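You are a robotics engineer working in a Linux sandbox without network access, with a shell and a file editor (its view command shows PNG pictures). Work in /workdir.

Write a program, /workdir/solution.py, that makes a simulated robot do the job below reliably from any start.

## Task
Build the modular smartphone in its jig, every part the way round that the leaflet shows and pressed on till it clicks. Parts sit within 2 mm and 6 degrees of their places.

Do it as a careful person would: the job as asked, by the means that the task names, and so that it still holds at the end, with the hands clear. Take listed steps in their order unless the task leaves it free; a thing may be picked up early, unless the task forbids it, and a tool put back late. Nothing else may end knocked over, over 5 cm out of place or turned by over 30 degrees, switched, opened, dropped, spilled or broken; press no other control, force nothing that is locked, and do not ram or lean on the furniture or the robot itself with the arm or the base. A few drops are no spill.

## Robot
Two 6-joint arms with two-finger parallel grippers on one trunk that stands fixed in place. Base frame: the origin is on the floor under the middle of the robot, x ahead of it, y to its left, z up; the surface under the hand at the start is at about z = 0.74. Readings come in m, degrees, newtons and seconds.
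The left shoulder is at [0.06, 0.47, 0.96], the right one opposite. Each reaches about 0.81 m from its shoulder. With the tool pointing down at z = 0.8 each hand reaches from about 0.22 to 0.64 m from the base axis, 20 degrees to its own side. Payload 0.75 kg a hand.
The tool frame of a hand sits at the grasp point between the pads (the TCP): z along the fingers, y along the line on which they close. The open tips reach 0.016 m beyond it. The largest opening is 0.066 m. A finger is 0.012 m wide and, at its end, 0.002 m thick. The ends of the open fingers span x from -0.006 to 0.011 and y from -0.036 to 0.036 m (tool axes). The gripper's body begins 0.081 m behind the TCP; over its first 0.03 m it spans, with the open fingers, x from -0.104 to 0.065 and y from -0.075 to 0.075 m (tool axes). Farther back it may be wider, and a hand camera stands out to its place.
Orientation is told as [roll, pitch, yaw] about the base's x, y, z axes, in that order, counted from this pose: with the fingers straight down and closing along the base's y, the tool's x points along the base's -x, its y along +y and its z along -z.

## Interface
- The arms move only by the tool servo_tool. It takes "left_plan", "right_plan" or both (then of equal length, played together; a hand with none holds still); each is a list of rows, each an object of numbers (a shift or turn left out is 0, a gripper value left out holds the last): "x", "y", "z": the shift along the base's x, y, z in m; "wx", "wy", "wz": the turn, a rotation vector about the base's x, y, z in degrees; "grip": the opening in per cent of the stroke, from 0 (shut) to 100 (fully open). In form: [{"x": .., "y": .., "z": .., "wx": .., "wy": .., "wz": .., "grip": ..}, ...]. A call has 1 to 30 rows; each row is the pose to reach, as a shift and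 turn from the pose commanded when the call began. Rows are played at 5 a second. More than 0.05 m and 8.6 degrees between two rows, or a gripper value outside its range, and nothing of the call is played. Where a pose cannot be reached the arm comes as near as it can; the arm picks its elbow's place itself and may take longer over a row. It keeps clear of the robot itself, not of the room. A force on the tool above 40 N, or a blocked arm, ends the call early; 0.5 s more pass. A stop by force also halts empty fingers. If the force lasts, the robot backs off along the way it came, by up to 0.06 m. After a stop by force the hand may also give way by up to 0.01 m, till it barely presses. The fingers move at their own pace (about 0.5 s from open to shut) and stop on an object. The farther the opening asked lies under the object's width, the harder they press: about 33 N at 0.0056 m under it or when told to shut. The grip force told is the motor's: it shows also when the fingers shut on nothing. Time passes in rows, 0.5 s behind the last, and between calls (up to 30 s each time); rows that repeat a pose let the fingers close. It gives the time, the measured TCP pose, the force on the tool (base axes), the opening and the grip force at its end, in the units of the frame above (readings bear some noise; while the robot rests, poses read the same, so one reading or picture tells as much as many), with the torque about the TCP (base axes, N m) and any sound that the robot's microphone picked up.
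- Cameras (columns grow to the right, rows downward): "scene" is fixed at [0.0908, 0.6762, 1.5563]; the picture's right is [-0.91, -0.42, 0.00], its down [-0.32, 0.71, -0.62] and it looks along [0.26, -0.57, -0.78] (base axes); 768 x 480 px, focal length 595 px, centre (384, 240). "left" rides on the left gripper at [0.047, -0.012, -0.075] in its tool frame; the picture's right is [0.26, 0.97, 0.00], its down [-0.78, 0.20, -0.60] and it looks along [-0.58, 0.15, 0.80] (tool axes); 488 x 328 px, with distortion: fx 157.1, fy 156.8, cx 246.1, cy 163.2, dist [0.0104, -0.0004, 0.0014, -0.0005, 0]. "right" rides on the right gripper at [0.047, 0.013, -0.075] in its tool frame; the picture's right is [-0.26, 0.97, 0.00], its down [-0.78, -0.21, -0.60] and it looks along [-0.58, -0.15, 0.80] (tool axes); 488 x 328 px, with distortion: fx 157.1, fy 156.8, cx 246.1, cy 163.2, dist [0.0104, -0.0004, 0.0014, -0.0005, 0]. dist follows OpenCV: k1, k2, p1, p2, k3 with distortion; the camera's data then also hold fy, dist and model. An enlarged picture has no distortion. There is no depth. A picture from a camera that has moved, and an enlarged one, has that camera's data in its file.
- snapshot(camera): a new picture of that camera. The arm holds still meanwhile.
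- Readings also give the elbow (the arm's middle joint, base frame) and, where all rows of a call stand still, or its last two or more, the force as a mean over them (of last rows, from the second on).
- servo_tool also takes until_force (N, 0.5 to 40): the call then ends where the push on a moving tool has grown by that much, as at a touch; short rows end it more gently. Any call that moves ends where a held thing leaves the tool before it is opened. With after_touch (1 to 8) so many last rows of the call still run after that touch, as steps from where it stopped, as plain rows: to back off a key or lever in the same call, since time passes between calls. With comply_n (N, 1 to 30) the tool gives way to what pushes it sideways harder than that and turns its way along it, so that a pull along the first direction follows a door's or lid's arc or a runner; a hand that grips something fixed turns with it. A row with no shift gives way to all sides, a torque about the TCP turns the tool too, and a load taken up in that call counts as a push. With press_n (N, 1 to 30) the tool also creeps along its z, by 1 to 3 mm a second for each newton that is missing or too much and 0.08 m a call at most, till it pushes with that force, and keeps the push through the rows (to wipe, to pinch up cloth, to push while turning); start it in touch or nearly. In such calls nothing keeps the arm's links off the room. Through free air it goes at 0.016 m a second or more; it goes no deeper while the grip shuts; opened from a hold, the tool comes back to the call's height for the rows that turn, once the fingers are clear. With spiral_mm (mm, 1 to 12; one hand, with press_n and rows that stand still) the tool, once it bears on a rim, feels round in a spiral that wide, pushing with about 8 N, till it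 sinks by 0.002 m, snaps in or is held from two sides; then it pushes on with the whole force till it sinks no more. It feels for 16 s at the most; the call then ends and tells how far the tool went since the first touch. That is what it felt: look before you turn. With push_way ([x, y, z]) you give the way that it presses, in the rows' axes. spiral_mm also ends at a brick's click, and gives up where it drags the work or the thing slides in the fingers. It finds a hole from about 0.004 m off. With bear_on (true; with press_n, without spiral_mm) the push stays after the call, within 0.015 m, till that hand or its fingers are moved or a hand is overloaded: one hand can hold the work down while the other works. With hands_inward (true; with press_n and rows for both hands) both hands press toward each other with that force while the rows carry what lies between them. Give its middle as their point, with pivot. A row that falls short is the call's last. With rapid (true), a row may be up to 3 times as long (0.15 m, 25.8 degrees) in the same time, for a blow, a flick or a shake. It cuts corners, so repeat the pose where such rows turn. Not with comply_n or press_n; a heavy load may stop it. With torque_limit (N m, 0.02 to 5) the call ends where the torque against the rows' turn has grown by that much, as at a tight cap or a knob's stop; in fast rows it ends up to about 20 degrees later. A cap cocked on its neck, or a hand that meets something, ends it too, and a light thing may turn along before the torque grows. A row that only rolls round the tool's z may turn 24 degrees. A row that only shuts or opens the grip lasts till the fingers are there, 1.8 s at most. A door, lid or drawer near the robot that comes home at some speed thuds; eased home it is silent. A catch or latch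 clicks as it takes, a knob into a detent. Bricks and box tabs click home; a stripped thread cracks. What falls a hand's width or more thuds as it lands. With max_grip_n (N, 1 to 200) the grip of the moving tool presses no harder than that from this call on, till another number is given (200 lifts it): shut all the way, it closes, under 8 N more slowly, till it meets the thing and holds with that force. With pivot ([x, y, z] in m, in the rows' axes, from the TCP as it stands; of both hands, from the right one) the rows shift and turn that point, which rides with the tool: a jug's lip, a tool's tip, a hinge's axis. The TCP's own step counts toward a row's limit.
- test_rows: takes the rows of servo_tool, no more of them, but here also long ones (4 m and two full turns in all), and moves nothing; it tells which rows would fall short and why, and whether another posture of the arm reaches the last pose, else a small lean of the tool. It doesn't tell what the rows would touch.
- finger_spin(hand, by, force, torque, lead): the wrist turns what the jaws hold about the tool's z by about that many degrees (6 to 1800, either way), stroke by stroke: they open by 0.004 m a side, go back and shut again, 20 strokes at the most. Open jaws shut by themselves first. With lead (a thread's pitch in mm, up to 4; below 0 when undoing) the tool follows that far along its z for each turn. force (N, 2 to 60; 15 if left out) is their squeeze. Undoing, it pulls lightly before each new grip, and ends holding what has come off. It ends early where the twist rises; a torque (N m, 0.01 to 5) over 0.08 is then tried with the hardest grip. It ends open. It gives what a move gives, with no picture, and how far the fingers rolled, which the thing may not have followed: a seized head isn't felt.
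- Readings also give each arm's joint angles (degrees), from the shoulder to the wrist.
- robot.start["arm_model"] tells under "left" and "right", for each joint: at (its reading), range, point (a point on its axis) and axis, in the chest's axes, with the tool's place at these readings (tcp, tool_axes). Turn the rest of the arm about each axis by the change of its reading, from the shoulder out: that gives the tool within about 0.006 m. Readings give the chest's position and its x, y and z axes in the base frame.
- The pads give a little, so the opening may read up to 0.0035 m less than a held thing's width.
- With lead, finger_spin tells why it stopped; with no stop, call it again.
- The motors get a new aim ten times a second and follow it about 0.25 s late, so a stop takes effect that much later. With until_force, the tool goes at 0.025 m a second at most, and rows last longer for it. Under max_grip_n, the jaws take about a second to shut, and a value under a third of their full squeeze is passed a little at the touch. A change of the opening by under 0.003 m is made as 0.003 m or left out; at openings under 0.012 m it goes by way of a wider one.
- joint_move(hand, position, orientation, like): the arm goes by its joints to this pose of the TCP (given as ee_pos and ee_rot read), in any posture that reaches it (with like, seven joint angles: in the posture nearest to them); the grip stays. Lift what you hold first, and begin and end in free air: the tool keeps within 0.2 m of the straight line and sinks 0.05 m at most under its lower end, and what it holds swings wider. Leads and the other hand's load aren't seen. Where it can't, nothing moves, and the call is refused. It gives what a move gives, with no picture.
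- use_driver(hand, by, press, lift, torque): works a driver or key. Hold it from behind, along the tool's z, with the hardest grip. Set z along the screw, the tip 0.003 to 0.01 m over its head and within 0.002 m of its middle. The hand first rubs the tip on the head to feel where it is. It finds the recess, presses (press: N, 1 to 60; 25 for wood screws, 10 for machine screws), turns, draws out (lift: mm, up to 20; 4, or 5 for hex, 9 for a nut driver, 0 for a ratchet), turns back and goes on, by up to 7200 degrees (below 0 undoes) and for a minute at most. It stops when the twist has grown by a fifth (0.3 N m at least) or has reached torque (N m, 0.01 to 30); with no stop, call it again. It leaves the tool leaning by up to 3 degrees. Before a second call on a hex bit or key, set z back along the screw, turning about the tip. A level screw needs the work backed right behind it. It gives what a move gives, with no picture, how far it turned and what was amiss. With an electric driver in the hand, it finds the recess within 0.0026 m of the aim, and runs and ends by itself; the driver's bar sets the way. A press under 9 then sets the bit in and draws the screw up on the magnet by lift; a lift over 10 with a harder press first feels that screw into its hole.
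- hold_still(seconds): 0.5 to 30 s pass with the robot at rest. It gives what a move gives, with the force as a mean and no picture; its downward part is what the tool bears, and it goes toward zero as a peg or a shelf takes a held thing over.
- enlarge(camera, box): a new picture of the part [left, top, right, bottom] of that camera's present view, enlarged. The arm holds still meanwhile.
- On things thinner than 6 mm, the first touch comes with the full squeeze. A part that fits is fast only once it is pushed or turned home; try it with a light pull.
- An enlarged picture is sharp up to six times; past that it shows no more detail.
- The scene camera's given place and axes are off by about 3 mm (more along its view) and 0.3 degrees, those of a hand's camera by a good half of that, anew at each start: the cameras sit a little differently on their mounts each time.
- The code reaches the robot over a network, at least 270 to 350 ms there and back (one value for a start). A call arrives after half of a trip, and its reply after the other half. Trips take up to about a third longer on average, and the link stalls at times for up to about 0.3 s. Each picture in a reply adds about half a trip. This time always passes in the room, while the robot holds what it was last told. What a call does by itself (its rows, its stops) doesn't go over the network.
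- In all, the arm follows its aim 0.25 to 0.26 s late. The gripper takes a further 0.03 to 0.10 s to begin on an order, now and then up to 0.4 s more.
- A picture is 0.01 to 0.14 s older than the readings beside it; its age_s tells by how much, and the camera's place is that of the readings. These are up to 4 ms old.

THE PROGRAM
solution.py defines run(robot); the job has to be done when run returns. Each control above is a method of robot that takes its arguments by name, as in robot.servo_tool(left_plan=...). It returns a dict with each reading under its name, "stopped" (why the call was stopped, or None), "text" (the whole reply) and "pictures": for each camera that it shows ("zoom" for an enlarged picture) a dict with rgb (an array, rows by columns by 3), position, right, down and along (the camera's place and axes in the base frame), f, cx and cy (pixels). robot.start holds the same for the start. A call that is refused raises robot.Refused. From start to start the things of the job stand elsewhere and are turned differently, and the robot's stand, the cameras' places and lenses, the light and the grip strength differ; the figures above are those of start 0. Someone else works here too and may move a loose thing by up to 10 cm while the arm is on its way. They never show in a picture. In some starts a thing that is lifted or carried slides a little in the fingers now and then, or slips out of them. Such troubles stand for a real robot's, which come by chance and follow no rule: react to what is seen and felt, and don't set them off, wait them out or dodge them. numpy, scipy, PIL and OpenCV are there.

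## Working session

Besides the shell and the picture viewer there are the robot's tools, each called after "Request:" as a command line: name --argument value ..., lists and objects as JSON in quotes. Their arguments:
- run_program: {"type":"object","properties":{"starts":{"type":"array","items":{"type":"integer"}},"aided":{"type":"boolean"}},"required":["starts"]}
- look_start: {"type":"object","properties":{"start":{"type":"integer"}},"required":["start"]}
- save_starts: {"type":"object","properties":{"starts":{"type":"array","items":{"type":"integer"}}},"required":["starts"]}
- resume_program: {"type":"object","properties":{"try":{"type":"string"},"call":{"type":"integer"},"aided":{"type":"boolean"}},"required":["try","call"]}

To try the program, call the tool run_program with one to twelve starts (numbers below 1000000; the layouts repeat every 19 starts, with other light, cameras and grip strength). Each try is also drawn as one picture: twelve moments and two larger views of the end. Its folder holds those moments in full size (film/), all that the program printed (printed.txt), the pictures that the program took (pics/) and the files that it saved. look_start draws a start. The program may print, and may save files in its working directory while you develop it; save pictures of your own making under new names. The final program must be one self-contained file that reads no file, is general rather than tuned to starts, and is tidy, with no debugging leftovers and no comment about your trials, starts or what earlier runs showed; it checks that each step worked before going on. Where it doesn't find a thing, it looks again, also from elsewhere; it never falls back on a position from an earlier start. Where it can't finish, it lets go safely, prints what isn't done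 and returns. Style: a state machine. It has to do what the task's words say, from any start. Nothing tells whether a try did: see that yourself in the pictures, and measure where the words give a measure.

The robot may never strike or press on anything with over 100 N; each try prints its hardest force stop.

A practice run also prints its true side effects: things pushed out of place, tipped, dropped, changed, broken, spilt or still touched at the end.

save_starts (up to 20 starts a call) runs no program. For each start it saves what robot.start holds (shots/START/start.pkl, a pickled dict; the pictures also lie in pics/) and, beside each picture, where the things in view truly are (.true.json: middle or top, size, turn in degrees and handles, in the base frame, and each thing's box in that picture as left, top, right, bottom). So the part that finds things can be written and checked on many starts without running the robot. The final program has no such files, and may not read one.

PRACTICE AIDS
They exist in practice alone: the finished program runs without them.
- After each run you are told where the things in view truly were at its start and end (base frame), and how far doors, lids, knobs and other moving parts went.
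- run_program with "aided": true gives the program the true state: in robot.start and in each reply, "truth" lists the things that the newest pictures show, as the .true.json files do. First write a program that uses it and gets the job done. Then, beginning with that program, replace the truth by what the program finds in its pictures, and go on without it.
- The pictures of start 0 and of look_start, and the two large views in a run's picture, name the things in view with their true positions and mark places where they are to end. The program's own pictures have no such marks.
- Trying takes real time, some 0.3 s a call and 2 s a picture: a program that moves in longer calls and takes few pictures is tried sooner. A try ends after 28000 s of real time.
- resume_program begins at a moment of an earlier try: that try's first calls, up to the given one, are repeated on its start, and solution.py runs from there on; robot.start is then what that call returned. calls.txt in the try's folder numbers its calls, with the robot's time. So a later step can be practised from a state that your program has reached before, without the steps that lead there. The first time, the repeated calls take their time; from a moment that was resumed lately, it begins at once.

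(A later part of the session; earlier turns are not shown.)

```bash
cd /workdir; cat /tmp/bash_jobs.1000/860430308c23/rc 2>/dev/null; paste -d'|' tmp/o0.txt tmp/o1.txt | head -80; wc -l dev/*
```

```text
2 silver c 180 -> 180 e 1.36 other -0.35 false 0.18 25s|1 vibratio 90 -> 90 e 1.35 other -0.07 false 0.14 20s
4 flex str 90 -> 90 e 0.38 other 0.01 false -0.17 19s|3 silver c 180 -> 180 e 1.21 other 0.13 false 0.09 24s
6 logic bo 0 -> 0 e 3.83 other 1.36 false -0.19 29s|5 flex str 90 -> 90 e 1.42 other -0.43 false 0.13 18s
8 socket b 172 -> 176 e 0.77 other 0.30 false -0.13 30s|7 logic bo 0 -> 0 e 4.02 other 1.36 false -0.32 28s
12 speaker 34 -> 20 e 0.60 other 0.35 false 0.09 27s|9 socket b 172 -> 174 e 1.85 other -0.10 false 0.15 29s
14 chip shi 25 -> 25 e 1.42 other 0.68 false 0.72 26s|11 card rea 90 -> 89 e 1.39 other -0.61 false 0.51 24s
16 earpiece 0 -> 0 e 3.62 other 1.79 false 1.94 23s|13 speaker 34 -> 162 e 0.35 other 0.08 false -0.12 27s
18 gold cam 180 -> 180 e 1.80 other 0.13 false 0.40 18s|15 chip shi 25 -> 25 e 1.73 other 0.73 false 0.00 21s
22 earpiece 180 -> 180 e 1.71 other 0.78 false 0.67 23s|17 earpiece 0 -> 0 e 3.51 other 1.91 false 0.58 20s
24 lens bez 90 -> 91 e 1.23 other -0.42 false 0.10 24s|19 gold cam 180 -> 180 e 1.69 other 0.33 false 0.76 19s
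26 chip shi 0 -> 180 e 0.80 other 0.02 false 0.80 26s|23 earpiece 180 -> 180 e 1.73 other 1.33 false -0.29 24s
28 card rea 180 -> 180 e 1.83 other 0.95 false -0.14 23s|25 lens bez 90 -> 90 e 1.41 other 0.06 false 0.45 23s
30 gold cam 180 -> 180 e 1.72 other 0.40 false -0.19 20s|27 chip shi 0 -> 0 e 1.41 other 0.84 false 0.69 26s
32 red came 90 -> 90 e 1.44 other -0.35 false -0.11 19s|29 card rea 180 -> 180 e 1.57 other 0.67 false 0.03 24s
34 speaker 15 -> 16 e 2.37 other 1.05 false 0.11 24s|31 gold cam 180 -> 180 e 1.72 other 0.08 false -0.21 21s
36 logic bo 0 -> 0 e 3.47 other 1.31 false 0.42 26s|33 red came 90 -> 90 e 0.98 other -0.11 false -0.03 18s
38 headphon 90 -> 90 e 1.74 other -0.98 false -0.31 19s|35 speaker 15 -> 16 e 2.46 other 1.05 false -0.25 24s
40 flex str 177 -> 178 e 1.55 other 0.58 false 0.32 16s|37 logic bo 0 -> 0 e 3.45 other 1.44 false -0.24 27s
42 socket b 0 -> 0 e 2.89 other 0.72 false -0.65 26s|39 headphon 90 -> 90 e 1.84 other 0.27 false 0.40 19s
44 silver c 180 -> 180 e 0.82 other 0.40 false 1.35 25s|41 flex str 177 -> 178 e 1.69 other 0.53 false -0.62 18s
46 speaker 180 -> 180 e 1.65 other 0.65 false -0.10 27s|43 socket b 0 -> 0 e 3.05 other 1.24 false 0.13 24s
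48 socket b 172 -> 175 e 0.82 other -0.46 false -0.58 32s|45 silver c 180 -> 179 e 1.34 other -0.08 false 0.52 21s
50 chip shi 0 -> 0 e 1.53 other 0.57 false -0.06 27s|47 speaker 180 -> 180 e 2.20 other 1.07 false -0.02 28s
52 card rea 0 -> 0 e 1.70 other 1.27 false 0.40 31s|49 socket b 172 -> 173 e 1.72 other -0.55 false 0.72 28s
54 earpiece 0 -> 0 e 3.36 other 1.47 false 1.29 24s|51 chip shi 0 -> 0 e 1.37 other 0.55 false -0.41 28s
|53 card rea 0 -> 0 e 1.69 other 1.15 false -0.13 27s
      0 dev/__pycache__
     17 dev/build.py
     47 dev/calib.py
     88 dev/dbg.py
     11 dev/mk.sh
     81 dev/p0_head.py
    234 dev/p1_models.tpl
    334 dev/p2_vision.py
    292 dev/p3_arm.py
    161 dev/p4_plan.py
    454 dev/p5_task.py
   1556 dev/sol.py
     27 dev/u.py
     26 dev/v.py
     50 dev/x.py
   3378 total
```

```bash
cd /workdir; cat dev/p0_head.py dev/p1_models.tpl
```

```text
"""Builds the modular smartphone in its jig.

The things of the job are described as small solid models. Their edges are
fitted to the pictures, which tells where a hand truly is, where a part lies and
how it sits in the fingers. A state machine takes the parts in the leaflet's
order: find, pick, set into the pocket, press till it clicks, check.

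Lengths are in mm, poses are 4 x 4 matrices in the base frame.
"""
import copy
import itertools

import cv2
import numpy as np
from scipy.spatial import ConvexHull
from scipy.spatial.transform import Rotation

UP = np.array([0.0, 0.0, 1.0])
FINGERS_DOWN = np.diag([-1.0, 1.0, -1.0])


# ---------------------------------------------------------------- geometry

def pose(at=(0, 0, 0), turn=None):
    matrix = np.eye(4)
    matrix[:3, 3] = at
    if turn is not None:
        matrix[:3, :3] = turn
    return matrix


def about(axis, degrees):
    """The turn about the x, y or z axis, or about several in a row."""
    return Rotation.from_euler(axis, degrees, degrees=True).as_matrix()


def flat(x, y, z, yaw=0.0):
    return pose((x, y, z), about("z", yaw))


def inverse(matrix):
    return pose(-matrix[:3, :3].T @ matrix[:3, 3], matrix[:3, :3].T)


def apply(matrix, points):
    return np.asarray(points, float) @ matrix[:3, :3].T + matrix[:3, 3]


def to_vector(matrix):
    """A pose as its shift and its rotation vector in degrees."""
    return np.r_[matrix[:3, 3], Rotation.from_matrix(matrix[:3, :3]).as_rotvec(degrees=True)]


def from_vector(vector):
    return pose(vector[:3], Rotation.from_rotvec(vector[3:], degrees=True).as_matrix())


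def difference(first, second):
    """How far one pose is from another, along and about the base's axes."""
    return to_vector(pose((first - second)[:3, 3], first[:3, :3] @ second[:3, :3].T))


def raised(matrix, height):
    return pose(height * UP) @ matrix


def yaw_of(matrix):
    return np.degrees(np.arctan2(matrix[1, 0], matrix[0, 0]))


def tilt_of(matrix):
    return np.degrees(np.arccos(np.clip(matrix[2, 2], -1, 1)))


def wrap(degrees, period=360.0):
    return (degrees + period / 2) % period - period / 2


def unit(vectors):
    return vectors / (np.linalg.norm(vectors, axis=-1, keepdims=True) + 1e-12)


# ------------------------------------------------------------------ models

TABLE = 740.0
BLACK, SLATE, GREY, WHITE = (28, 28, 32), (70, 74, 84), (120, 122, 128), (200, 200, 205)
STEEL, GOLD, NAVY, PINK = (165, 165, 168), (200, 155, 50), (25, 35, 85), (175, 130, 145)
CREAM, BOARD, BENCH, ORANGE = (190, 186, 170), (165, 163, 156), (100, 130, 155), (200, 95, 40)


class Solid:
    """A convex solid between two rings of corners. A shiny one may look light or dark;
    of a vague one only the bulk is known, so it hides things but its edges aren't used."""

    def __init__(self, low, high, colour, shiny=False, vague=False):
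        self.corners = np.vstack([low, high]).astype(float)
        self.colour, self.shiny, self.vague = np.array(colour, float), shiny, vague
        self.planes = np.unique(ConvexHull(self.corners).equations.round(5), axis=0)
        n = len(low)
        edges = [(n + i, n + (i + 1) % n) for i in range(n)]
        if np.linalg.norm(self.corners[0] - self.corners[n]) > 0.35:
            edges += [(i, (i + 1) % n) for i in range(n)]
            edges += [(i, n + i) for i in range(n) if n == 4]
        self.edges = np.array(edges)


def ring(x, y, length, width, z, radius=0.0):
    """The corners of a rectangle, rounded by radius."""
    arc = np.radians(np.linspace(0, 90, 4 if radius < 3 else 8) if radius else [45])
    points = [(x + sx * (length / 2 - radius) + radius * np.cos(a + k * np.pi / 2),
               y + sy * (width / 2 - radius) + radius * np.sin(a + k * np.pi / 2), z)
              for k, (sx, sy) in enumerate([(1, 1), (-1, 1), (-1, -1), (1, -1)]) for a in arc]
    return np.array(points)


def block(x, y, length, width, bottom, top, colour, radius=0.0, **looks):
    return Solid(ring(x, y, length, width, bottom, radius), ring(x, y, length, width, top, radius), colour, **looks)


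def disc(x, y, diameter, bottom, top, colour, **looks):
    angles = np.linspace(0, 2 * np.pi, 32 if diameter > 8 else 16, endpoint=False)
    rim = np.c_[x + diameter / 2 * np.cos(angles), y + diameter / 2 * np.sin(angles), np.zeros(len(angles))]
    return Solid(rim + bottom * UP, rim + top * UP, colour, **looks)


def fence(x, y, length, width, bottom, top, colour, play=<play=0.24>, wall=<wall=1.28>, bevel=<bevel=1.13>, **looks):
    """The four bevelled walls of a pocket for a part of that length and width."""
    section = (play, bottom), (play, top - bevel), (play + wall, top), (play + wall, bottom)
    corners = np.stack([ring(x, y, length + 2 * out, width + 2 * out, z) for out, z in section], axis=1)
    return [Solid(corners[i - 1], corners[i], colour, **looks) for i in range(4)]


def camera_module(size, height, colour, lens, glass, top):
    return [block(0, 0, size, size, 0, height, colour, shiny=colour == STEEL),
            disc(0, 0, lens, height, top, BLACK), disc(0, 0, glass, top, top + 0.05, NAVY)]


def plug_socket(x, y, z):
    return fence(x, y, <sockx=6>, <socky=7>, z, z + <sockh=1.5>, BLACK) + [block(x, y, 3, 5, z, z + <sockpad=0.2>, GOLD)]


def contact(x, length, z, width=3.0):
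    return block(x, 0, width, length, z, z + 0.1, GOLD)


# Each part has its origin in the middle of its underside, and the phone's axes: x along the
# phone away from its cameras, y across it toward the rear cameras.
SHAPES = {
    "battery": [block(0, 0, 56, 60, 0, <bath=5.61>, (42, 42, 48)),
                block(<bandx=-24.56>, 0, <bandl=6.88>, <bandw=58.97>, <bath>, <bath> + 0.1, (190, 160, 40)),
                block(<barx=-3.84>, <bary=-19.37>, <barl=24.3>, <barw=9.27>, <bath>, <bath> + 0.1, WHITE)],
    "logic board": [block(0, 0, 24, 40, 0, <logh=3>, (35, 85, 58)),
                    block(<chipx=0>, <chipy=-7>, <chipl=12>, <chipl>, <logh>, <logh> + <chiph=0.2>, BLACK),
                    *fence(<shx=0>, <shy=-7>, 18, 22, <logh>, <logh> + <shfh=1.6>, STEEL, shiny=True),
                    *plug_socket(<lsx=4>, <lsy=13.8>, <logh>)],
    "silver camera": camera_module(15, <silh=5.26>, STEEL, <sill=12.64>, <silg=7.32>, <silt=6.03>),
    "gold camera": camera_module(12, <golh=4.85>, (185, 145, 45), <goll=10>, <golg=5.96>, <golt=5.75>),
    "earpiece": [block(0, 0, 8, 16, 0, <earh=4.24>, SLATE), block(0, 0, <earl=5.73>, <earw=12.68>, <earh>, <earh> + 0.1, (135, 142, 155)),
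                 *[disc(<eaox=-0.3> + <eadx=1.46> * x, <eaoy=0.28> + <eady=1.42> * y, <eadd=0.81>, <earh>, <earh> + 0.15, BLACK) for x in (-1, 0, 1) for y in np.arange(-3.5, 4)]],
    "red camera": camera_module(9, <redh=4.26>, (160, 35, 30), <redl=7.5>, <redg=4.39>, <redt=5.39>),
    "chip shield": [Solid(ring(0, 0, 18, 22, 0), ring(0, 0, 17.4, 21.4, <shih=3.66>), STEEL, shiny=True),
                    *[disc(x, y, <shid=1.5>, <shih>, <shih> + 0.05, BLACK) for x in (-<shix=5>, <shix>) for y in (-<shiy=7>, 0, <shiy>)]],
    "vibration module": [block(0, 0, 11, 11, 0, <vibh=4.01>, (170, 95, 45)), disc(0, 0, <vibd=7.3>, <vibh>, <vibh> + 0.1, STEEL)],
    "headphone module": [block(0, 0, 14, 8, 0, <heah=5>, (110, 55, 150)), contact(<heax=-4.99>, <heal=6.13>, <heah>)],
    "socket board": [block(0, 0, 14, 28, 0, <soch=3>, (45, 75, 150)),
                     block(<usbx=3.55>, <usby=-6.97>, <usbl=6.71>, <usbw=7.98>, <soch>, <usbh=5.34>, STEEL, 1.0, shiny=True),
                     *plug_socket(<ssx=-3.5>, <ssy=3.8>, <soch>)],
    "card reader": [block(0, 0, 18, 20, 0, <carh=4.07>, WHITE), contact(<carx=-6.77>, <carl=15.01>, <carh>),
                    block(<cplx=2>, 0, <cpll=12.6>, <cplw=15>, <carh>, <carh> + 0.1, STEEL, shiny=True)],
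    "speaker": [block(0, 0, 18, 28, 0, <speh=4.62>, BLACK), contact(<spex=-6.51>, <spel=14.23>, <speh>),
                block(<grix=2.17>, 0, <gril=11.15>, <griw=22.21>, <speh>, <speh> + 0.1, (135, 142, 155))],
    "flex strip": [block(0, 0, <flexl=100>, <flexw=7.1>, <flexz=2.29>, <flexz> + 0.3, (175, 105, 35)),
                   block(0, 0, <stil=22>, <flexw>, <flexz>, <stih=5.18>, SLATE),
                   *[block(x, 0, <plul=6>, <pluw=7>, 0, <flexz>, BLACK) for x in (-<plux=50.5>, <plux>)],
                   *[block(x, 0, <plul>, <pluw>, <flexz>, <pluh=2.78>, STEEL, shiny=True) for x in (-<plux>, <plux>)]],
    "back shell": [block(0, 0, <shel=152>, <shew=72>, 0, <sheh=10.5>, ORANGE, <sher=7>),
                   disc(<knox=6>, 0, <knod=34>, <knob=14.5>, <knot=21>, BLACK), disc(<knox>, 0, 24, <sheh>, <knob>, BLACK, vague=True),
                   disc(<knox>, 0, 31.5, <knot>, 22, BLACK),
                   *fence(<bfx=-52>, <bfy=22>, 40, 20, <sheh>, <sheh> + <bfh=1.5>, ORANGE, vague=True),
                   disc(<ho1x=-62>, <hoy=22>, <hol1=11.7>, <sheh>, <sheh> + 0.05, (100, 100, 100)), disc(<ho2x=-42>, <hoy>, <hol2=8.7>, <sheh>, <sheh> + 0.05, (100, 100, 100))],
    "lens bezel": [block(0, 0, 40, 20, 0, <bezh=3.73>, BLACK, <bezr=1.02>),
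                   *[disc(x, 0, d, <bezh>, <bezh> + 0.2, WHITE) for x, d in ((-10, <bez1=15.11>), (10, <bez2=10.1>))],
                   *[disc(x, 0, d, <bezh>, <bezh> + 0.3, NAVY) for x, d in ((-10, <bez3=12.32>), (10, <bez4=7.39>))]],
}
SIZES = {name: solids[0].corners.max(0) * (2, 2, 1) for name, solids in SHAPES.items()}

# The middles of the pockets in the frame, whose origin is the middle of its floor.
POCKETS = {
    "battery": (0, 0), "logic board": (<p1x=-45>, <p1y=-10>), "silver camera": (<p2x=-62>, <p2y=22>), "gold camera": (<p3x=-42>, <p3y=22>),
    "earpiece": (<p4x=-66.5>, <p4y=-1>), "red camera": (<p5x=-66>, <p5y=-23>), "vibration module": (<p6x=63>, <p6y=-24>),
    "headphone module": (<p7x=62.5>, <p7y=24>), "socket board": (<p8x=63.5>, <p8y=0>), "card reader": (<p9x=42>, <p9y=20.5>), "speaker": (<pax=42>, <pay=-17>),
}
FLOOR_HEIGHT = <floorh=18>


def jig_shape():
    plate, rim = <jigz=-4.33>, <rimz=-0.42>
    solids = [block(0, 0, <jigl=195.12>, <jigw=111.64>, -FLOOR_HEIGHT, plate, CREAM, <jigr=6.02>),
              block(0, 0, <nestl=153.74>, <nestw=74.22>, plate, plate + 0.1, (85, 82, 72)),
              *fence(0, 0, <nestl>, <nestw>, plate, rim, CREAM, 0, <rimw=5.18>, 0),
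              block(0, 0, 152, 72, plate, <frz=-0.1>, BLACK, <frr=7.56>), block(0, 0, <flol=148.03>, <flow=68.25>, -0.3, 0, GREY, <flor=5.23>)]
    for side in (-1, 1):
        solids += [block(0, side * <lipy=33.6>, <lipl=134>, <lipt=1.2>, 0, <liph=3>, SLATE, vague=True),
                   block(side * <lipx=73.6>, 0, <lipt>, <lipw=54>, 0, <liph>, SLATE, vague=True)]
        solids += [disc(side * 90, y, 8, plate, plate + <scrh=1>, STEEL, vague=True) for y in (-48, 48)]
    for name, (x, y) in POCKETS.items():
        length, width, _ = SIZES[name]
        solids += fence(x, y, length, width, 0, <wallh=1.7>, BLACK)
        if name in ("silver camera", "gold camera", "earpiece", "red camera", "vibration module"):
            solids.append(block(x, y, <padw=3.07>, <padw>, 0, 0.1, GOLD))
        else:
            solids.append(block(x - length / 2 + <padin=2.52>, y, <padw>, <padf=0.6> * width, 0, 0.1, GOLD))
    return solids


# Where the parts are laid out on the posts of the two boards.
BOARDS = {
    "left board": {"logic board": (60, 65), "socket board": (65, -70), "gold camera": (0, 0), "earpiece": (60, -5),
                   "card reader": (-60, 0), "vibration module": (0, 70), "chip shield": (-60, 70), "lens bezel": (-35, -70)},
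    "right board": {"silver camera": (-60, -15), "red camera": (0, -15), "speaker": (55, 65),
                    "headphone module": (60, -10), "flex strip": (0, -78)},
}
BOARD_TOP, POST_TOP = <boardh=4.24>, 12.0


def board_shape(name):
    solids = [block(0, 0, 200, 230, 0, BOARD_TOP, BOARD, <boardr=8>)]
    for part, (x, y) in BOARDS[name].items():
        length, width, _ = SIZES[part]
        if part == "flex strip":
            solids += [block(x + end, y, 8, 16, BOARD_TOP, POST_TOP, PINK, vague=True) for end in (-50, 50)]
        else:
            solids.append(block(x, y, max(length - 6, 5), max(width - 6, 5), BOARD_TOP, POST_TOP, PINK))
    if name == "right board":
        solids.append(block(<pinkx=-45>, <pinky=65>, <pinkl=50>, <pinkw=54>, BOARD_TOP, POST_TOP, PINK))
    return solids


SHAPES["jig"] = jig_shape()
SHAPES.update({name: board_shape(name) for name in BOARDS})
SIZES.update({name: SHAPES[name][0].corners.max(0) * (2, 2, 1) for name in ("jig", *BOARDS)})

# The fingertips' straight ends, in the tool's axes.
TIP_X, TIP_Z, TIP_WIDTH = <tipx=2.5>, 16.0, <tipw=10.14>


def finger_shape(side):
    """A finger whose inner face ends in the plane y = 0, and that stands out to one side."""
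    back, front = TIP_X - TIP_WIDTH / 2, TIP_X + TIP_WIDTH / 2
    end = [(back, <fi0=-0.06>, <fz0=15.89>), (front, <fi0>, TIP_Z), (<fx0=7.36>, <fo0=1.79>, <fz1=16>), (back, <fo0>, <fz0>)]
    middle = [(<fb1=-12.46>, <fi1=2.66>, -12), (<ff1=12.79>, <fi2=1.58>, -12), (<ff2=12.9>, <fo1=14.1>, -12), (<fb1>, <fo1>, -12)]
    root = [(x, y, z) for z, xs, ys in ((-60, (-26, 30), (4, 42)), (-20, (-12, 16), (3, 24))) for x in xs for y in ys]
    mirror = np.array([1, side, 1])
    return [Solid(mirror * middle, mirror * end, BLACK), Solid(mirror * root[:4], mirror * root[4:], BLACK, vague=True)]


FINGERS = {side: finger_shape(side) for side in (-1, 1)}


# A part may lie upright, upside down, or on one of its sides.
FACES = [about("x", angle) for angle in (0, 180, 90, -90)] + [about("y", angle) for angle in (90, -90)]


class Body:
    def __init__(self, name, at, solids=None):
        self.name, self.pose, self.solids = name, at, solids or SHAPES[name]

    def moved(self, at):
        return Body(self.name, at, self.solids)

    @property
    def middle(self):
        return apply(self.pose, (0, 0, SIZES[self.name][2] / 2))

    @property
    def face(self):
        return max(FACES, key=lambda face: face[2] @ self.pose[2, :3])

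    @property
    def upright(self):
        return self.face is FACES[0]

    @property
    def footing(self):
        """The pose of the side on which a part lies."""
        return self.pose @ inverse(lying(self.name, self.face))

    def corners(self):
        return apply(self.pose, np.vstack([solid.corners for solid in self.solids]))

    def around(self, margin):
        """The corners of a box that leaves margin mm around the body."""
        length, width, height = SIZES[self.name]
        return apply(self.pose, np.vstack([ring(0, 0, length + 2 * margin, width + 2 * margin, z) for z in (0, height)]))


def lying(name, turn):
    """The pose of a part that is turned like that and stands on the ground with its middle over the origin."""
    middle = turn @ (0, 0, SIZES[name][2] / 2)
    return pose((-middle[0], -middle[1], -Body(name, pose(turn=turn)).corners()[:, 2].min()), turn)


def distance(points, bodies):
    """About how far each point is from the nearest of these bodies; below zero inside one."""
    nearest = np.full(points.shape[:-1], np.inf)
    for body in bodies:
        local = apply(inverse(body.pose), points)
        for solid in body.solids:
            nearest = np.minimum(nearest, (local @ solid.planes[:, :3].T + solid.planes[:, 3]).max(-1))
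    return nearest


def fingers(tool, opening):
    return [Body("finger", tool @ pose((0, side * opening / 2, 0)), FINGERS[side]) for side in (-1, 1)]
```

```bash
cd /workdir; cat dev/p2_vision.py
```

```text
# ------------------------------------------------------------------ vision

SPACING = 4.0  # pixels between the points at which a model is compared with a picture


class Picture:
    """A picture without distortion, and the pose of the camera that took it."""

    def __init__(self, data):
        self.rgb = data["rgb"].astype(np.float32)
        self.size = np.array(self.rgb.shape[1::-1])
        self.f, self.centre = data["f"], np.array([data["cx"], data["cy"]]) - 0.5
        axes = Rotation.from_matrix(np.array([data["right"], data["down"], data["along"]]).T)
        self.pose = pose(1000 * np.array(data["position"]), axes.as_matrix())

    def moved(self, at):
        other = copy.copy(self)
        other.pose = at
        return other

    def project(self, points):
        """The pixels of points, and their depths."""
        local = apply(inverse(self.pose), points)
        return self.centre + self.f * local[..., :2] / np.maximum(local[..., 2:], 1.0), local[..., 2]

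    def rays(self, pixels):
        return np.c_[(pixels - self.centre) / self.f, np.ones(len(pixels))] @ self.pose[:3, :3].T

    def shows(self, points, margin=3):
        pixels, depth = self.project(points)
        return (depth > 15) & np.all((pixels > margin) & (pixels < self.size - 1 - margin), axis=-1)

    def colours(self, pixels):
        pixels = pixels.astype(np.float32)
        return cv2.remap(self.rgb, pixels[..., 0], pixels[..., 1], cv2.INTER_CUBIC, borderMode=cv2.BORDER_REPLICATE)


def enlarge(robot, camera, view, points):
    """An enlarged picture of the part of a camera's view that holds these points."""
    pixels = np.clip(view.project(points)[0], 0, view.size)
    low, high = pixels.min(0), pixels.max(0)
    size = view.size * np.clip(np.max((high - low) / view.size), 1 / 6, 0.99)
    corner = np.clip((low + high - size) / 2, 0.1, view.size - size - 0.1)
    reply = robot.enlarge(camera=camera, box=np.r_[corner, corner + size].tolist())
    return Picture(reply["pictures"]["zoom"]).moved(view.pose)


def tone(colours):
    return np.log(np.maximum(colours, 0).astype(np.float32) + 30)


def unlike(first, second):
    """How different two tones are. Brightness counts less than hue."""
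    change = first - second
    return np.linalg.norm(change - 0.6 * change.mean(-1, keepdims=True), axis=-1)


def ground_grid(middle, cells, grain):
    xs, ys = np.meshgrid(*[np.arange(-cells, cells + 1) * grain] * 2)
    return middle + np.dstack([xs, ys, 0 * xs])


class Cast:
    """What the models say a camera sees at some pixels."""

    def __init__(self, picture, pixels, bodies):
        count = len(pixels)
        self.depth, self.body = np.full(count, np.inf), np.full(count, -1)
        self.colour = np.tile(np.array(BENCH, float), (count, 1))
        self.shiny, self.vague = np.zeros(count, bool), np.zeros(count, bool)
        rays, (us, vs) = picture.rays(pixels), pixels.T.copy()
        for number, body in enumerate(bodies):
            to_camera = inverse(picture.pose) @ body.pose
            eye, local_rays = inverse(to_camera)[:3, 3], rays @ body.pose[:3, :3]
            for solid in body.solids:
                corners = apply(to_camera, solid.corners)
                if corners[:, 2].max() < 1:
                    continue
                outline = picture.centre + picture.f * corners[:, :2] / np.maximum(corners[:, 2:], 0.01)
                low, high = outline.min(0), outline.max(0)
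                near = np.flatnonzero((us >= low[0]) & (us <= high[0]) & (vs >= low[1]) & (vs <= high[1]))
                if len(near):
                    self.meet(solid, number, body.pose[2, :3], eye, local_rays[near], near)

    def meet(self, solid, number, up, eye, rays, near):
        slope = solid.planes[:, :3] @ rays.T + 1e-12
        reach = -(solid.planes[:, :3] @ eye + solid.planes[:, 3])[:, None] / slope
        entries = np.where(slope < 0, reach, -np.inf)
        enter, leave = entries.max(0), np.where(slope > 0, reach, np.inf).min(0)
        hit = (enter < leave) & (enter > 0) & (enter < self.depth[near])
        light = 0.7 + 0.3 * np.maximum(solid.planes[:, :3] @ up, 0)
        index = near[hit]
        self.depth[index], self.body[index] = enter[hit], number
        self.colour[index] = solid.colour * light[entries[:, hit].argmax(0), None]
        self.shiny[index], self.vague[index] = solid.shiny, solid.vague


class Edges:
    """Points on the visible edges of some bodies, with the change of colour across each."""

    def __init__(self, picture, bodies, others):
        starts, ends, owner = [], [], []
        for number, body in enumerate(bodies):
            for solid in body.solids:
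                if not solid.vague:
                    corners = apply(body.pose, solid.corners)
                    starts.append(corners[solid.edges[:, 0]])
                    ends.append(corners[solid.edges[:, 1]])
                    owner.append(np.full(len(solid.edges), number))
        starts, ends, owner = np.vstack(starts), np.vstack(ends), np.concatenate(owner)
        depth = np.maximum(picture.project((starts + ends) / 2)[1], 80)
        lengths = np.linalg.norm(ends - starts, axis=1) * picture.f / depth / SPACING
        counts = (lengths + np.arange(len(lengths)) * 0.618 % 1).astype(int)
        edge = np.repeat(np.arange(len(counts)), counts)
        share = (np.arange(len(edge)) - (np.cumsum(counts) - counts)[edge] + 0.5) / counts[edge]
        points = starts[edge] + share[:, None] * (ends - starts)[edge]
        inside = picture.shows(points)
        edge, share, points = edge[inside], share[inside], points[inside]
        pixels, depth = picture.project(points)
        along = unit(picture.project(points + 0.1 * unit((ends - starts)[edge]))[0] - pixels)
        normals = along[:, ::-1] * (1, -1)
        seen = Cast(picture, np.vstack([pixels + step * normals for step in (0, -1.2, 1.2)]), bodies + others)
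        colour, body = seen.colour.reshape(3, -1, 3), seen.body.reshape(3, -1)
        contrast = colour[2] - colour[1]
        shiny = seen.shiny.reshape(3, -1)[1:]
        marked = np.linalg.norm(contrast, axis=1) > 0.36 * (colour[1:].mean((0, 2)) + 40)
        outline = body[1] != body[2]
        keep = ((seen.depth[:len(points)] > depth - 0.08) & ~seen.vague.reshape(3, -1).any(0)
                & (marked | outline & shiny.any(0)) & np.any(body[1:] == owner[edge], axis=0))
        self.either_way = (shiny.any(0) & (np.where(shiny[..., None], 999, colour[1:]).min((0, 2)) > 65))[keep]
        self.points, self.normals, self.contrast = points[keep], normals[keep], unit(contrast[keep])
        self.owner, self.edge, self.share = owner[edge][keep], edge[keep], share[keep]
        self.blur = np.maximum(0.25 * picture.f / depth[keep], 1.0)

    def find(self, picture, points, reach):
        """How far along its normal the picture shows each point's edge, and how clearly (0 to 1)."""
        steps = np.arange(-np.ceil(reach) - 2, np.ceil(reach) + 2.1)
        lines = picture.project(points)[0][:, None] + steps[:, None] * self.normals[:, None]
        along = self.normals[:, None, ::-1] * (1, -1)
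        profile = sum(picture.colours(lines + k * along) for k in (-1, 0, 1)) / 3
        change = (profile[:, 2:] - profile[:, :-2]) / (profile.mean((1, 2), keepdims=True) + 40)
        total = np.linalg.norm(change, axis=2)
        wanted = np.einsum("nsc,nc->ns", change, self.contrast)
        score = np.where(self.either_way[:, None], 0.7 * total, wanted - 0.4 * np.sqrt(np.maximum(total ** 2 - wanted ** 2, 0)))
        before, middle, after = score[:, :-2], score[:, 1:-1], score[:, 2:]
        clear = np.where((middle > before) & (middle >= after), np.clip((middle - 0.04) / 0.16, 0, 1), 0)
        best = np.argmax(clear * np.sqrt(np.abs(middle)) * np.exp(-(steps[2:-2] / reach) ** 2), axis=1)
        rows = np.arange(len(best))
        a, b, c = before[rows, best], middle[rows, best], after[rows, best]
        return steps[2:-2][best] + np.clip((c - a) / (2 * (2 * b - a - c) + 1e-9), -0.5, 0.5), clear[rows, best]

    def slopes(self, picture, points, frame):
        """The motion of each point along its normal, in pixels, per mm and degree that frame moves."""
        local = apply(inverse(picture.pose), points)
        gradient = np.c_[self.normals, -np.sum(self.normals * local[:, :2], axis=1) / local[:, 2]] * picture.f / local[:, 2:]
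        gradient = gradient @ picture.pose[:3, :3].T @ frame[:3, :3]
        return np.c_[gradient, np.radians(np.cross(apply(inverse(frame), points), gradient))]


class Fit:
    """Moves bodies as one till their edges lie on those of a picture.

    The others stay and only hide things. doubt is how far the bodies may be off along and about the
    axes of frame, after the motion start. The outcome is the motion in the base frame, and the share
    of the edges that were found, in all (score) and for each body (found).
    """

    def __init__(self, picture, bodies, others, frame, doubt, reaches, start=np.eye(4)):
        self.motion, self.score, self.found = start, 0.0, {}
        frame, prior, step = from_vector(to_vector(start @ frame)), np.diag(1 / np.square(doubt)), np.zeros(6)
        for reach in reaches:
            drawn = self.motion
            edges = Edges(picture, [body.moved(drawn @ body.pose) for body in bodies], others)
            if len(edges.points) < 15:
                return
            for _ in range(3):
                points = apply(self.motion @ inverse(drawn), edges.points)
                offsets, clarity = edges.find(picture, points, reach)
                slopes = edges.slopes(picture, points, frame @ from_vector(step))
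                change, trust = np.zeros(6), min(1.0, 50 / len(offsets))
                for width in (reach, 0.6 * reach, 0.4 * reach, 0.3 * reach):
                    weights = trust * clarity / (1 + ((offsets - slopes @ change) / width) ** 2) ** 2
                    information = slopes.T @ (weights[:, None] * slopes) + prior
                    change = np.linalg.solve(information, slopes.T @ (weights * offsets) - prior @ step)
                step = step + change
                self.motion = frame @ from_vector(step) @ inverse(frame) @ start
        good = clarity * (np.abs(offsets - slopes @ change) < edges.blur)
        self.score = good.mean()
        self.found = {body.name: good[edges.owner == k].mean() for k, body in enumerate(bodies) if np.sum(edges.owner == k) >= 15}


def outlines(image, valid):
    """The colour gradients of a top view, levelled so that weak and strong edges count alike."""
    smooth = cv2.GaussianBlur(tone(image), (0, 0), 1.0)
    gradient = np.dstack([cv2.Sobel(smooth, cv2.CV_32F, *way, scale=0.125) for way in ((1, 0), (0, 1))])
    gradient /= np.sqrt(np.sum(gradient ** 2, axis=2, keepdims=True) + 0.06 ** 2)
    return gradient * cv2.erode(valid.astype(np.uint8), np.ones((5, 5)))[..., None]


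def search(picture, bodies, hiding, middle, span, yaws, grain, count=1):
    """Slides and turns bodies about middle, over a top view of the picture with grain mm to the
    pixel. Returns the motions to the best few places."""
    corners = np.vstack([body.corners() for body in bodies])
    half = int(np.linalg.norm(corners[:, :2] - middle[:2], axis=1).max() / grain) + 5
    slide = int(span / grain)
    ground = ground_grid(middle, half + slide, grain)
    pixels, valid = picture.project(ground)[0], picture.shows(ground, 1)
    if hiding:
        valid[valid] = Cast(picture, pixels[valid], hiding).body < 0
    fine = grain * picture.f / picture.project(middle)[1]
    soft = copy.copy(picture)
    soft.rgb = cv2.GaussianBlur(picture.rgb, (0, 0), max(0.3, 0.35 * fine))
    view = outlines(soft.colours(pixels), valid)
    patch = picture.project(ground_grid(middle, half, grain))[0].reshape(-1, 2)
    shape, matches, model, drawn_at = (2 * half + 1,) * 2, [], None, None
    for yaw in yaws:
        turn = pose(middle) @ flat(0, 0, 0, yaw) @ pose(-middle)
        if model is None or abs(yaw - drawn_at) > 20:
            drawn = Cast(picture, patch, [body.moved(turn @ body.pose) for body in bodies])
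            model, drawn_at = drawn.colour.reshape(*shape, 3).astype(np.float32), yaw
        turned = cv2.warpAffine(model, cv2.getRotationMatrix2D((half, half), drawn_at - yaw, 1), shape, borderValue=BENCH)
        template = outlines(turned, np.ones(shape, bool))
        match = sum(cv2.matchTemplate(view[..., k:k + 3], template[..., k:k + 3], cv2.TM_CCORR) for k in (0, 3))
        matches.append(match / np.sum(template ** 2))
    best, which, hits = np.max(matches, axis=0), np.argmax(matches, axis=0), []
    for _ in range(count):
        u, v = cv2.minMaxLoc(best)[3]
        hits.append(pose(middle) @ flat((u - slide) * grain, (v - slide) * grain, 0, yaws[which[v, u]]) @ pose(-middle))
        cv2.circle(best, (u, v), max(3, half // 2), -1, -1)
    return hits


def match(picture, bodies, others, frame, doubt, span, turn):
    """Fits bodies near where they are thought to be. A fit that reaches farther, or starts from where a
    search within span mm and turn degrees finds them, is taken only if it is clearly better."""
    best, wide = (Fit(picture, bodies, others, frame, doubt, reaches) for reaches in ((4, 3, 2), (16, 8, 4, 2)))
    if wide.score > best.score + 0.04:
        best = wide
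    if best.score < 0.7:
        middle = bodies[0].pose[:3, 3]
        grain = max(np.hypot(*SIZES[bodies[0].name][:2]) / 120, picture.project(middle)[1] / picture.f, 0.3)
        start, = search(picture, bodies, [], middle, span, np.arange(-turn, turn + 1, 4), grain)
        found = Fit(picture, bodies, others, frame, doubt, (12, 6, 3, 2), start)
        if found.score > best.score + 0.08:
            best = found
    return best


def surface(points, bodies, side):
    """The height of some bodies over each point, seen from above (side 1) or from below (-1)."""
    eye = points.mean(0) + side * 1e5 * UP
    camera = Picture(dict(rgb=np.zeros((1, 1, 3)), f=1e5, cx=0, cy=0, position=eye / 1000, right=(1, 0, 0), down=(0, -side, 0), along=-side * UP))
    return eye[2] - side * Cast(camera, camera.project(points)[0], bodies).depth


def at_rest(part, eye, others):
    """Moves a part along the line of sight and lets it lean, so that it rests on what is under it."""
    middle, ray, heading = part.middle, part.middle - eye, flat(0, 0, 0, yaw_of(part.footing))
    level = part.moved(heading @ lying(part.name, part.face))
    halves = np.abs(part.face @ SIZES[part.name])[:2] / 2 - 0.4
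    grid = apply(heading, list(itertools.product(*[np.linspace(-half, half, 2 + int(2 * half)) for half in halves], [0])))
    under = surface(grid, [level], -1)
    grid, under = grid[np.isfinite(under)], under[np.isfinite(under)]
    for _ in range(2):
        lifts = np.maximum(surface(grid + middle, others, 1), TABLE) - under
        planes = ConvexHull(np.vstack([grid + lifts[:, None] * UP, (0, 0, 0)])).equations
        plane = max(planes[planes[:, 2] > 0.05], key=lambda plane: plane[3] / plane[2])
        middle = middle + ray * ((level.middle[2] - plane[3]) / plane[2] - middle[2]) / ray[2]
    lean = Rotation.align_vectors([plane[:3]], [UP])[0].as_matrix()
    return part.moved(pose(middle, lean) @ pose(-level.middle) @ level.pose)


def resting_doubt(part):
    """How far a part that rests on something may be off; the more it leans, the less sure is its lean."""
    lean = 0.7 + 0.3 * tilt_of(part.footing)
    return 4, 4, 0.7 + 0.1 * lean, lean, lean, 6


def evidence(picture, part, others):
    """How much better a picture agrees with the models if a part is among them. Edges that are found
    count for it, unless the other things have one there too; those that are missing count against it.
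    The colours count likewise. A plain part in full view gets about 1.5."""
    edges, (length, width, _) = Edges(picture, [part], others), SIZES[part.name]
    if len(edges.points) < 15:
        return -1.0
    scale = picture.f / picture.project(part.middle)[1]
    offsets, clarity = edges.find(picture, edges.points, 2)
    across = picture.project(edges.points)[0] + np.linspace(-scale, scale, 5)[:, None, None] * edges.normals
    known = np.ptp(Cast(picture, across.reshape(-1, 2), others).colour.reshape(5, -1, 3), axis=0).max(1) > 15
    votes = np.minimum(3 * clarity, 1) * (np.abs(offsets) < 1.5 * edges.blur) - 0.5
    pixels = np.dstack(np.meshgrid(*[np.arange(2.0, size, SPACING) for size in picture.size]))
    view, pixels = tone(picture.colours(pixels)).reshape(-1, 3), pixels.reshape(-1, 2)
    drawn, bare = Cast(picture, pixels, [part] + others), Cast(picture, pixels, others)
    view -= np.median(view - tone(drawn.colour), axis=0)
    gains = np.clip(4 * (unlike(view, tone(bare.colour)) - unlike(view, tone(drawn.colour))), -1, 1) * ~drawn.shiny
    step = SPACING / scale
    return np.sum(votes * ~(known & (votes > 0))) * step / (length + width) + 0.5 * np.sum(gains) * step ** 2 / (length * width)


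def odd_places(picture, name, bodies, middle, span, count):
    """The places around middle at which a picture has edges that the known things lack, or a part's colours."""
    grain, size = 0.5, min(np.hypot(*SIZES[name][:2]), 40)
    ground = ground_grid(middle, int(span / grain), grain)
    pixels = picture.project(ground)[0]
    drawn = Cast(picture, pixels.reshape(-1, 2), bodies)
    model = tone(drawn.colour.reshape(ground.shape))
    view = cv2.morphologyEx(tone(picture.colours(pixels)), cv2.MORPH_OPEN, np.ones((5, 5)))
    view = cv2.GaussianBlur(view - np.median(view - model, axis=(0, 1)), (0, 0), 1)
    plain = cv2.morphologyEx(model, cv2.MORPH_GRADIENT, np.ones((7, 7))).max(2) < 0.05
    edged = np.clip(np.linalg.norm(cv2.morphologyEx(view, cv2.MORPH_GRADIENT, np.ones((3, 3))), axis=2) / 0.15 - 0.3, 0, 1)
    tinted = np.clip(4 * (unlike(view, model) - np.min([unlike(view, tone(solid.colour)) for solid in SHAPES[name][:2]], axis=0)), -0.5, 1)
    odd = edged * plain * (1 + np.minimum(tinted, 0)) + np.maximum(tinted, 0) * (0.3 + 0.7 * plain)
    odd = cv2.GaussianBlur((odd * picture.shows(ground) * ~drawn.vague.reshape(odd.shape)).astype(np.float32), (0, 0), 0.3 * size / grain)
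    for _ in range(count):
        _, top, _, (u, v) = cv2.minMaxLoc(odd)
        if top > 0.04:
            yield ground[v, u]
        cv2.circle(odd, (u, v), int(max(0.7 * size, 10) / grain), -1, -1)


def sightings(picture, name, place, hand, others):
    """Fits a part near a place, on each of its faces and each way round. Yields the evidence and the part."""
    half = np.linalg.norm(SIZES[name]) / 2
    for face, first in itertools.product(FACES, range(0, 360, 90)):
        if abs(face[2] @ SIZES[name]) > 45:
            continue
        part = Body(name, pose(place, face) @ pose(-SIZES[name][2] / 2 * UP))
        motion, = search(picture, [part], hand, place, 6 + 0.7 * half, range(first, first + 90, 10), max(0.3, half / 45))
        for reaches in ((24, 12, 6), (8, 4), (4, 2)):
            part = at_rest(part.moved(motion @ part.pose), picture.pose[:3, 3], others)
            motion = Fit(picture, [part], hand + others, pose(part.middle), resting_doubt(part), reaches).motion
        part = part.moved(motion @ part.pose)
        yield evidence(picture, part, hand + others), part
```

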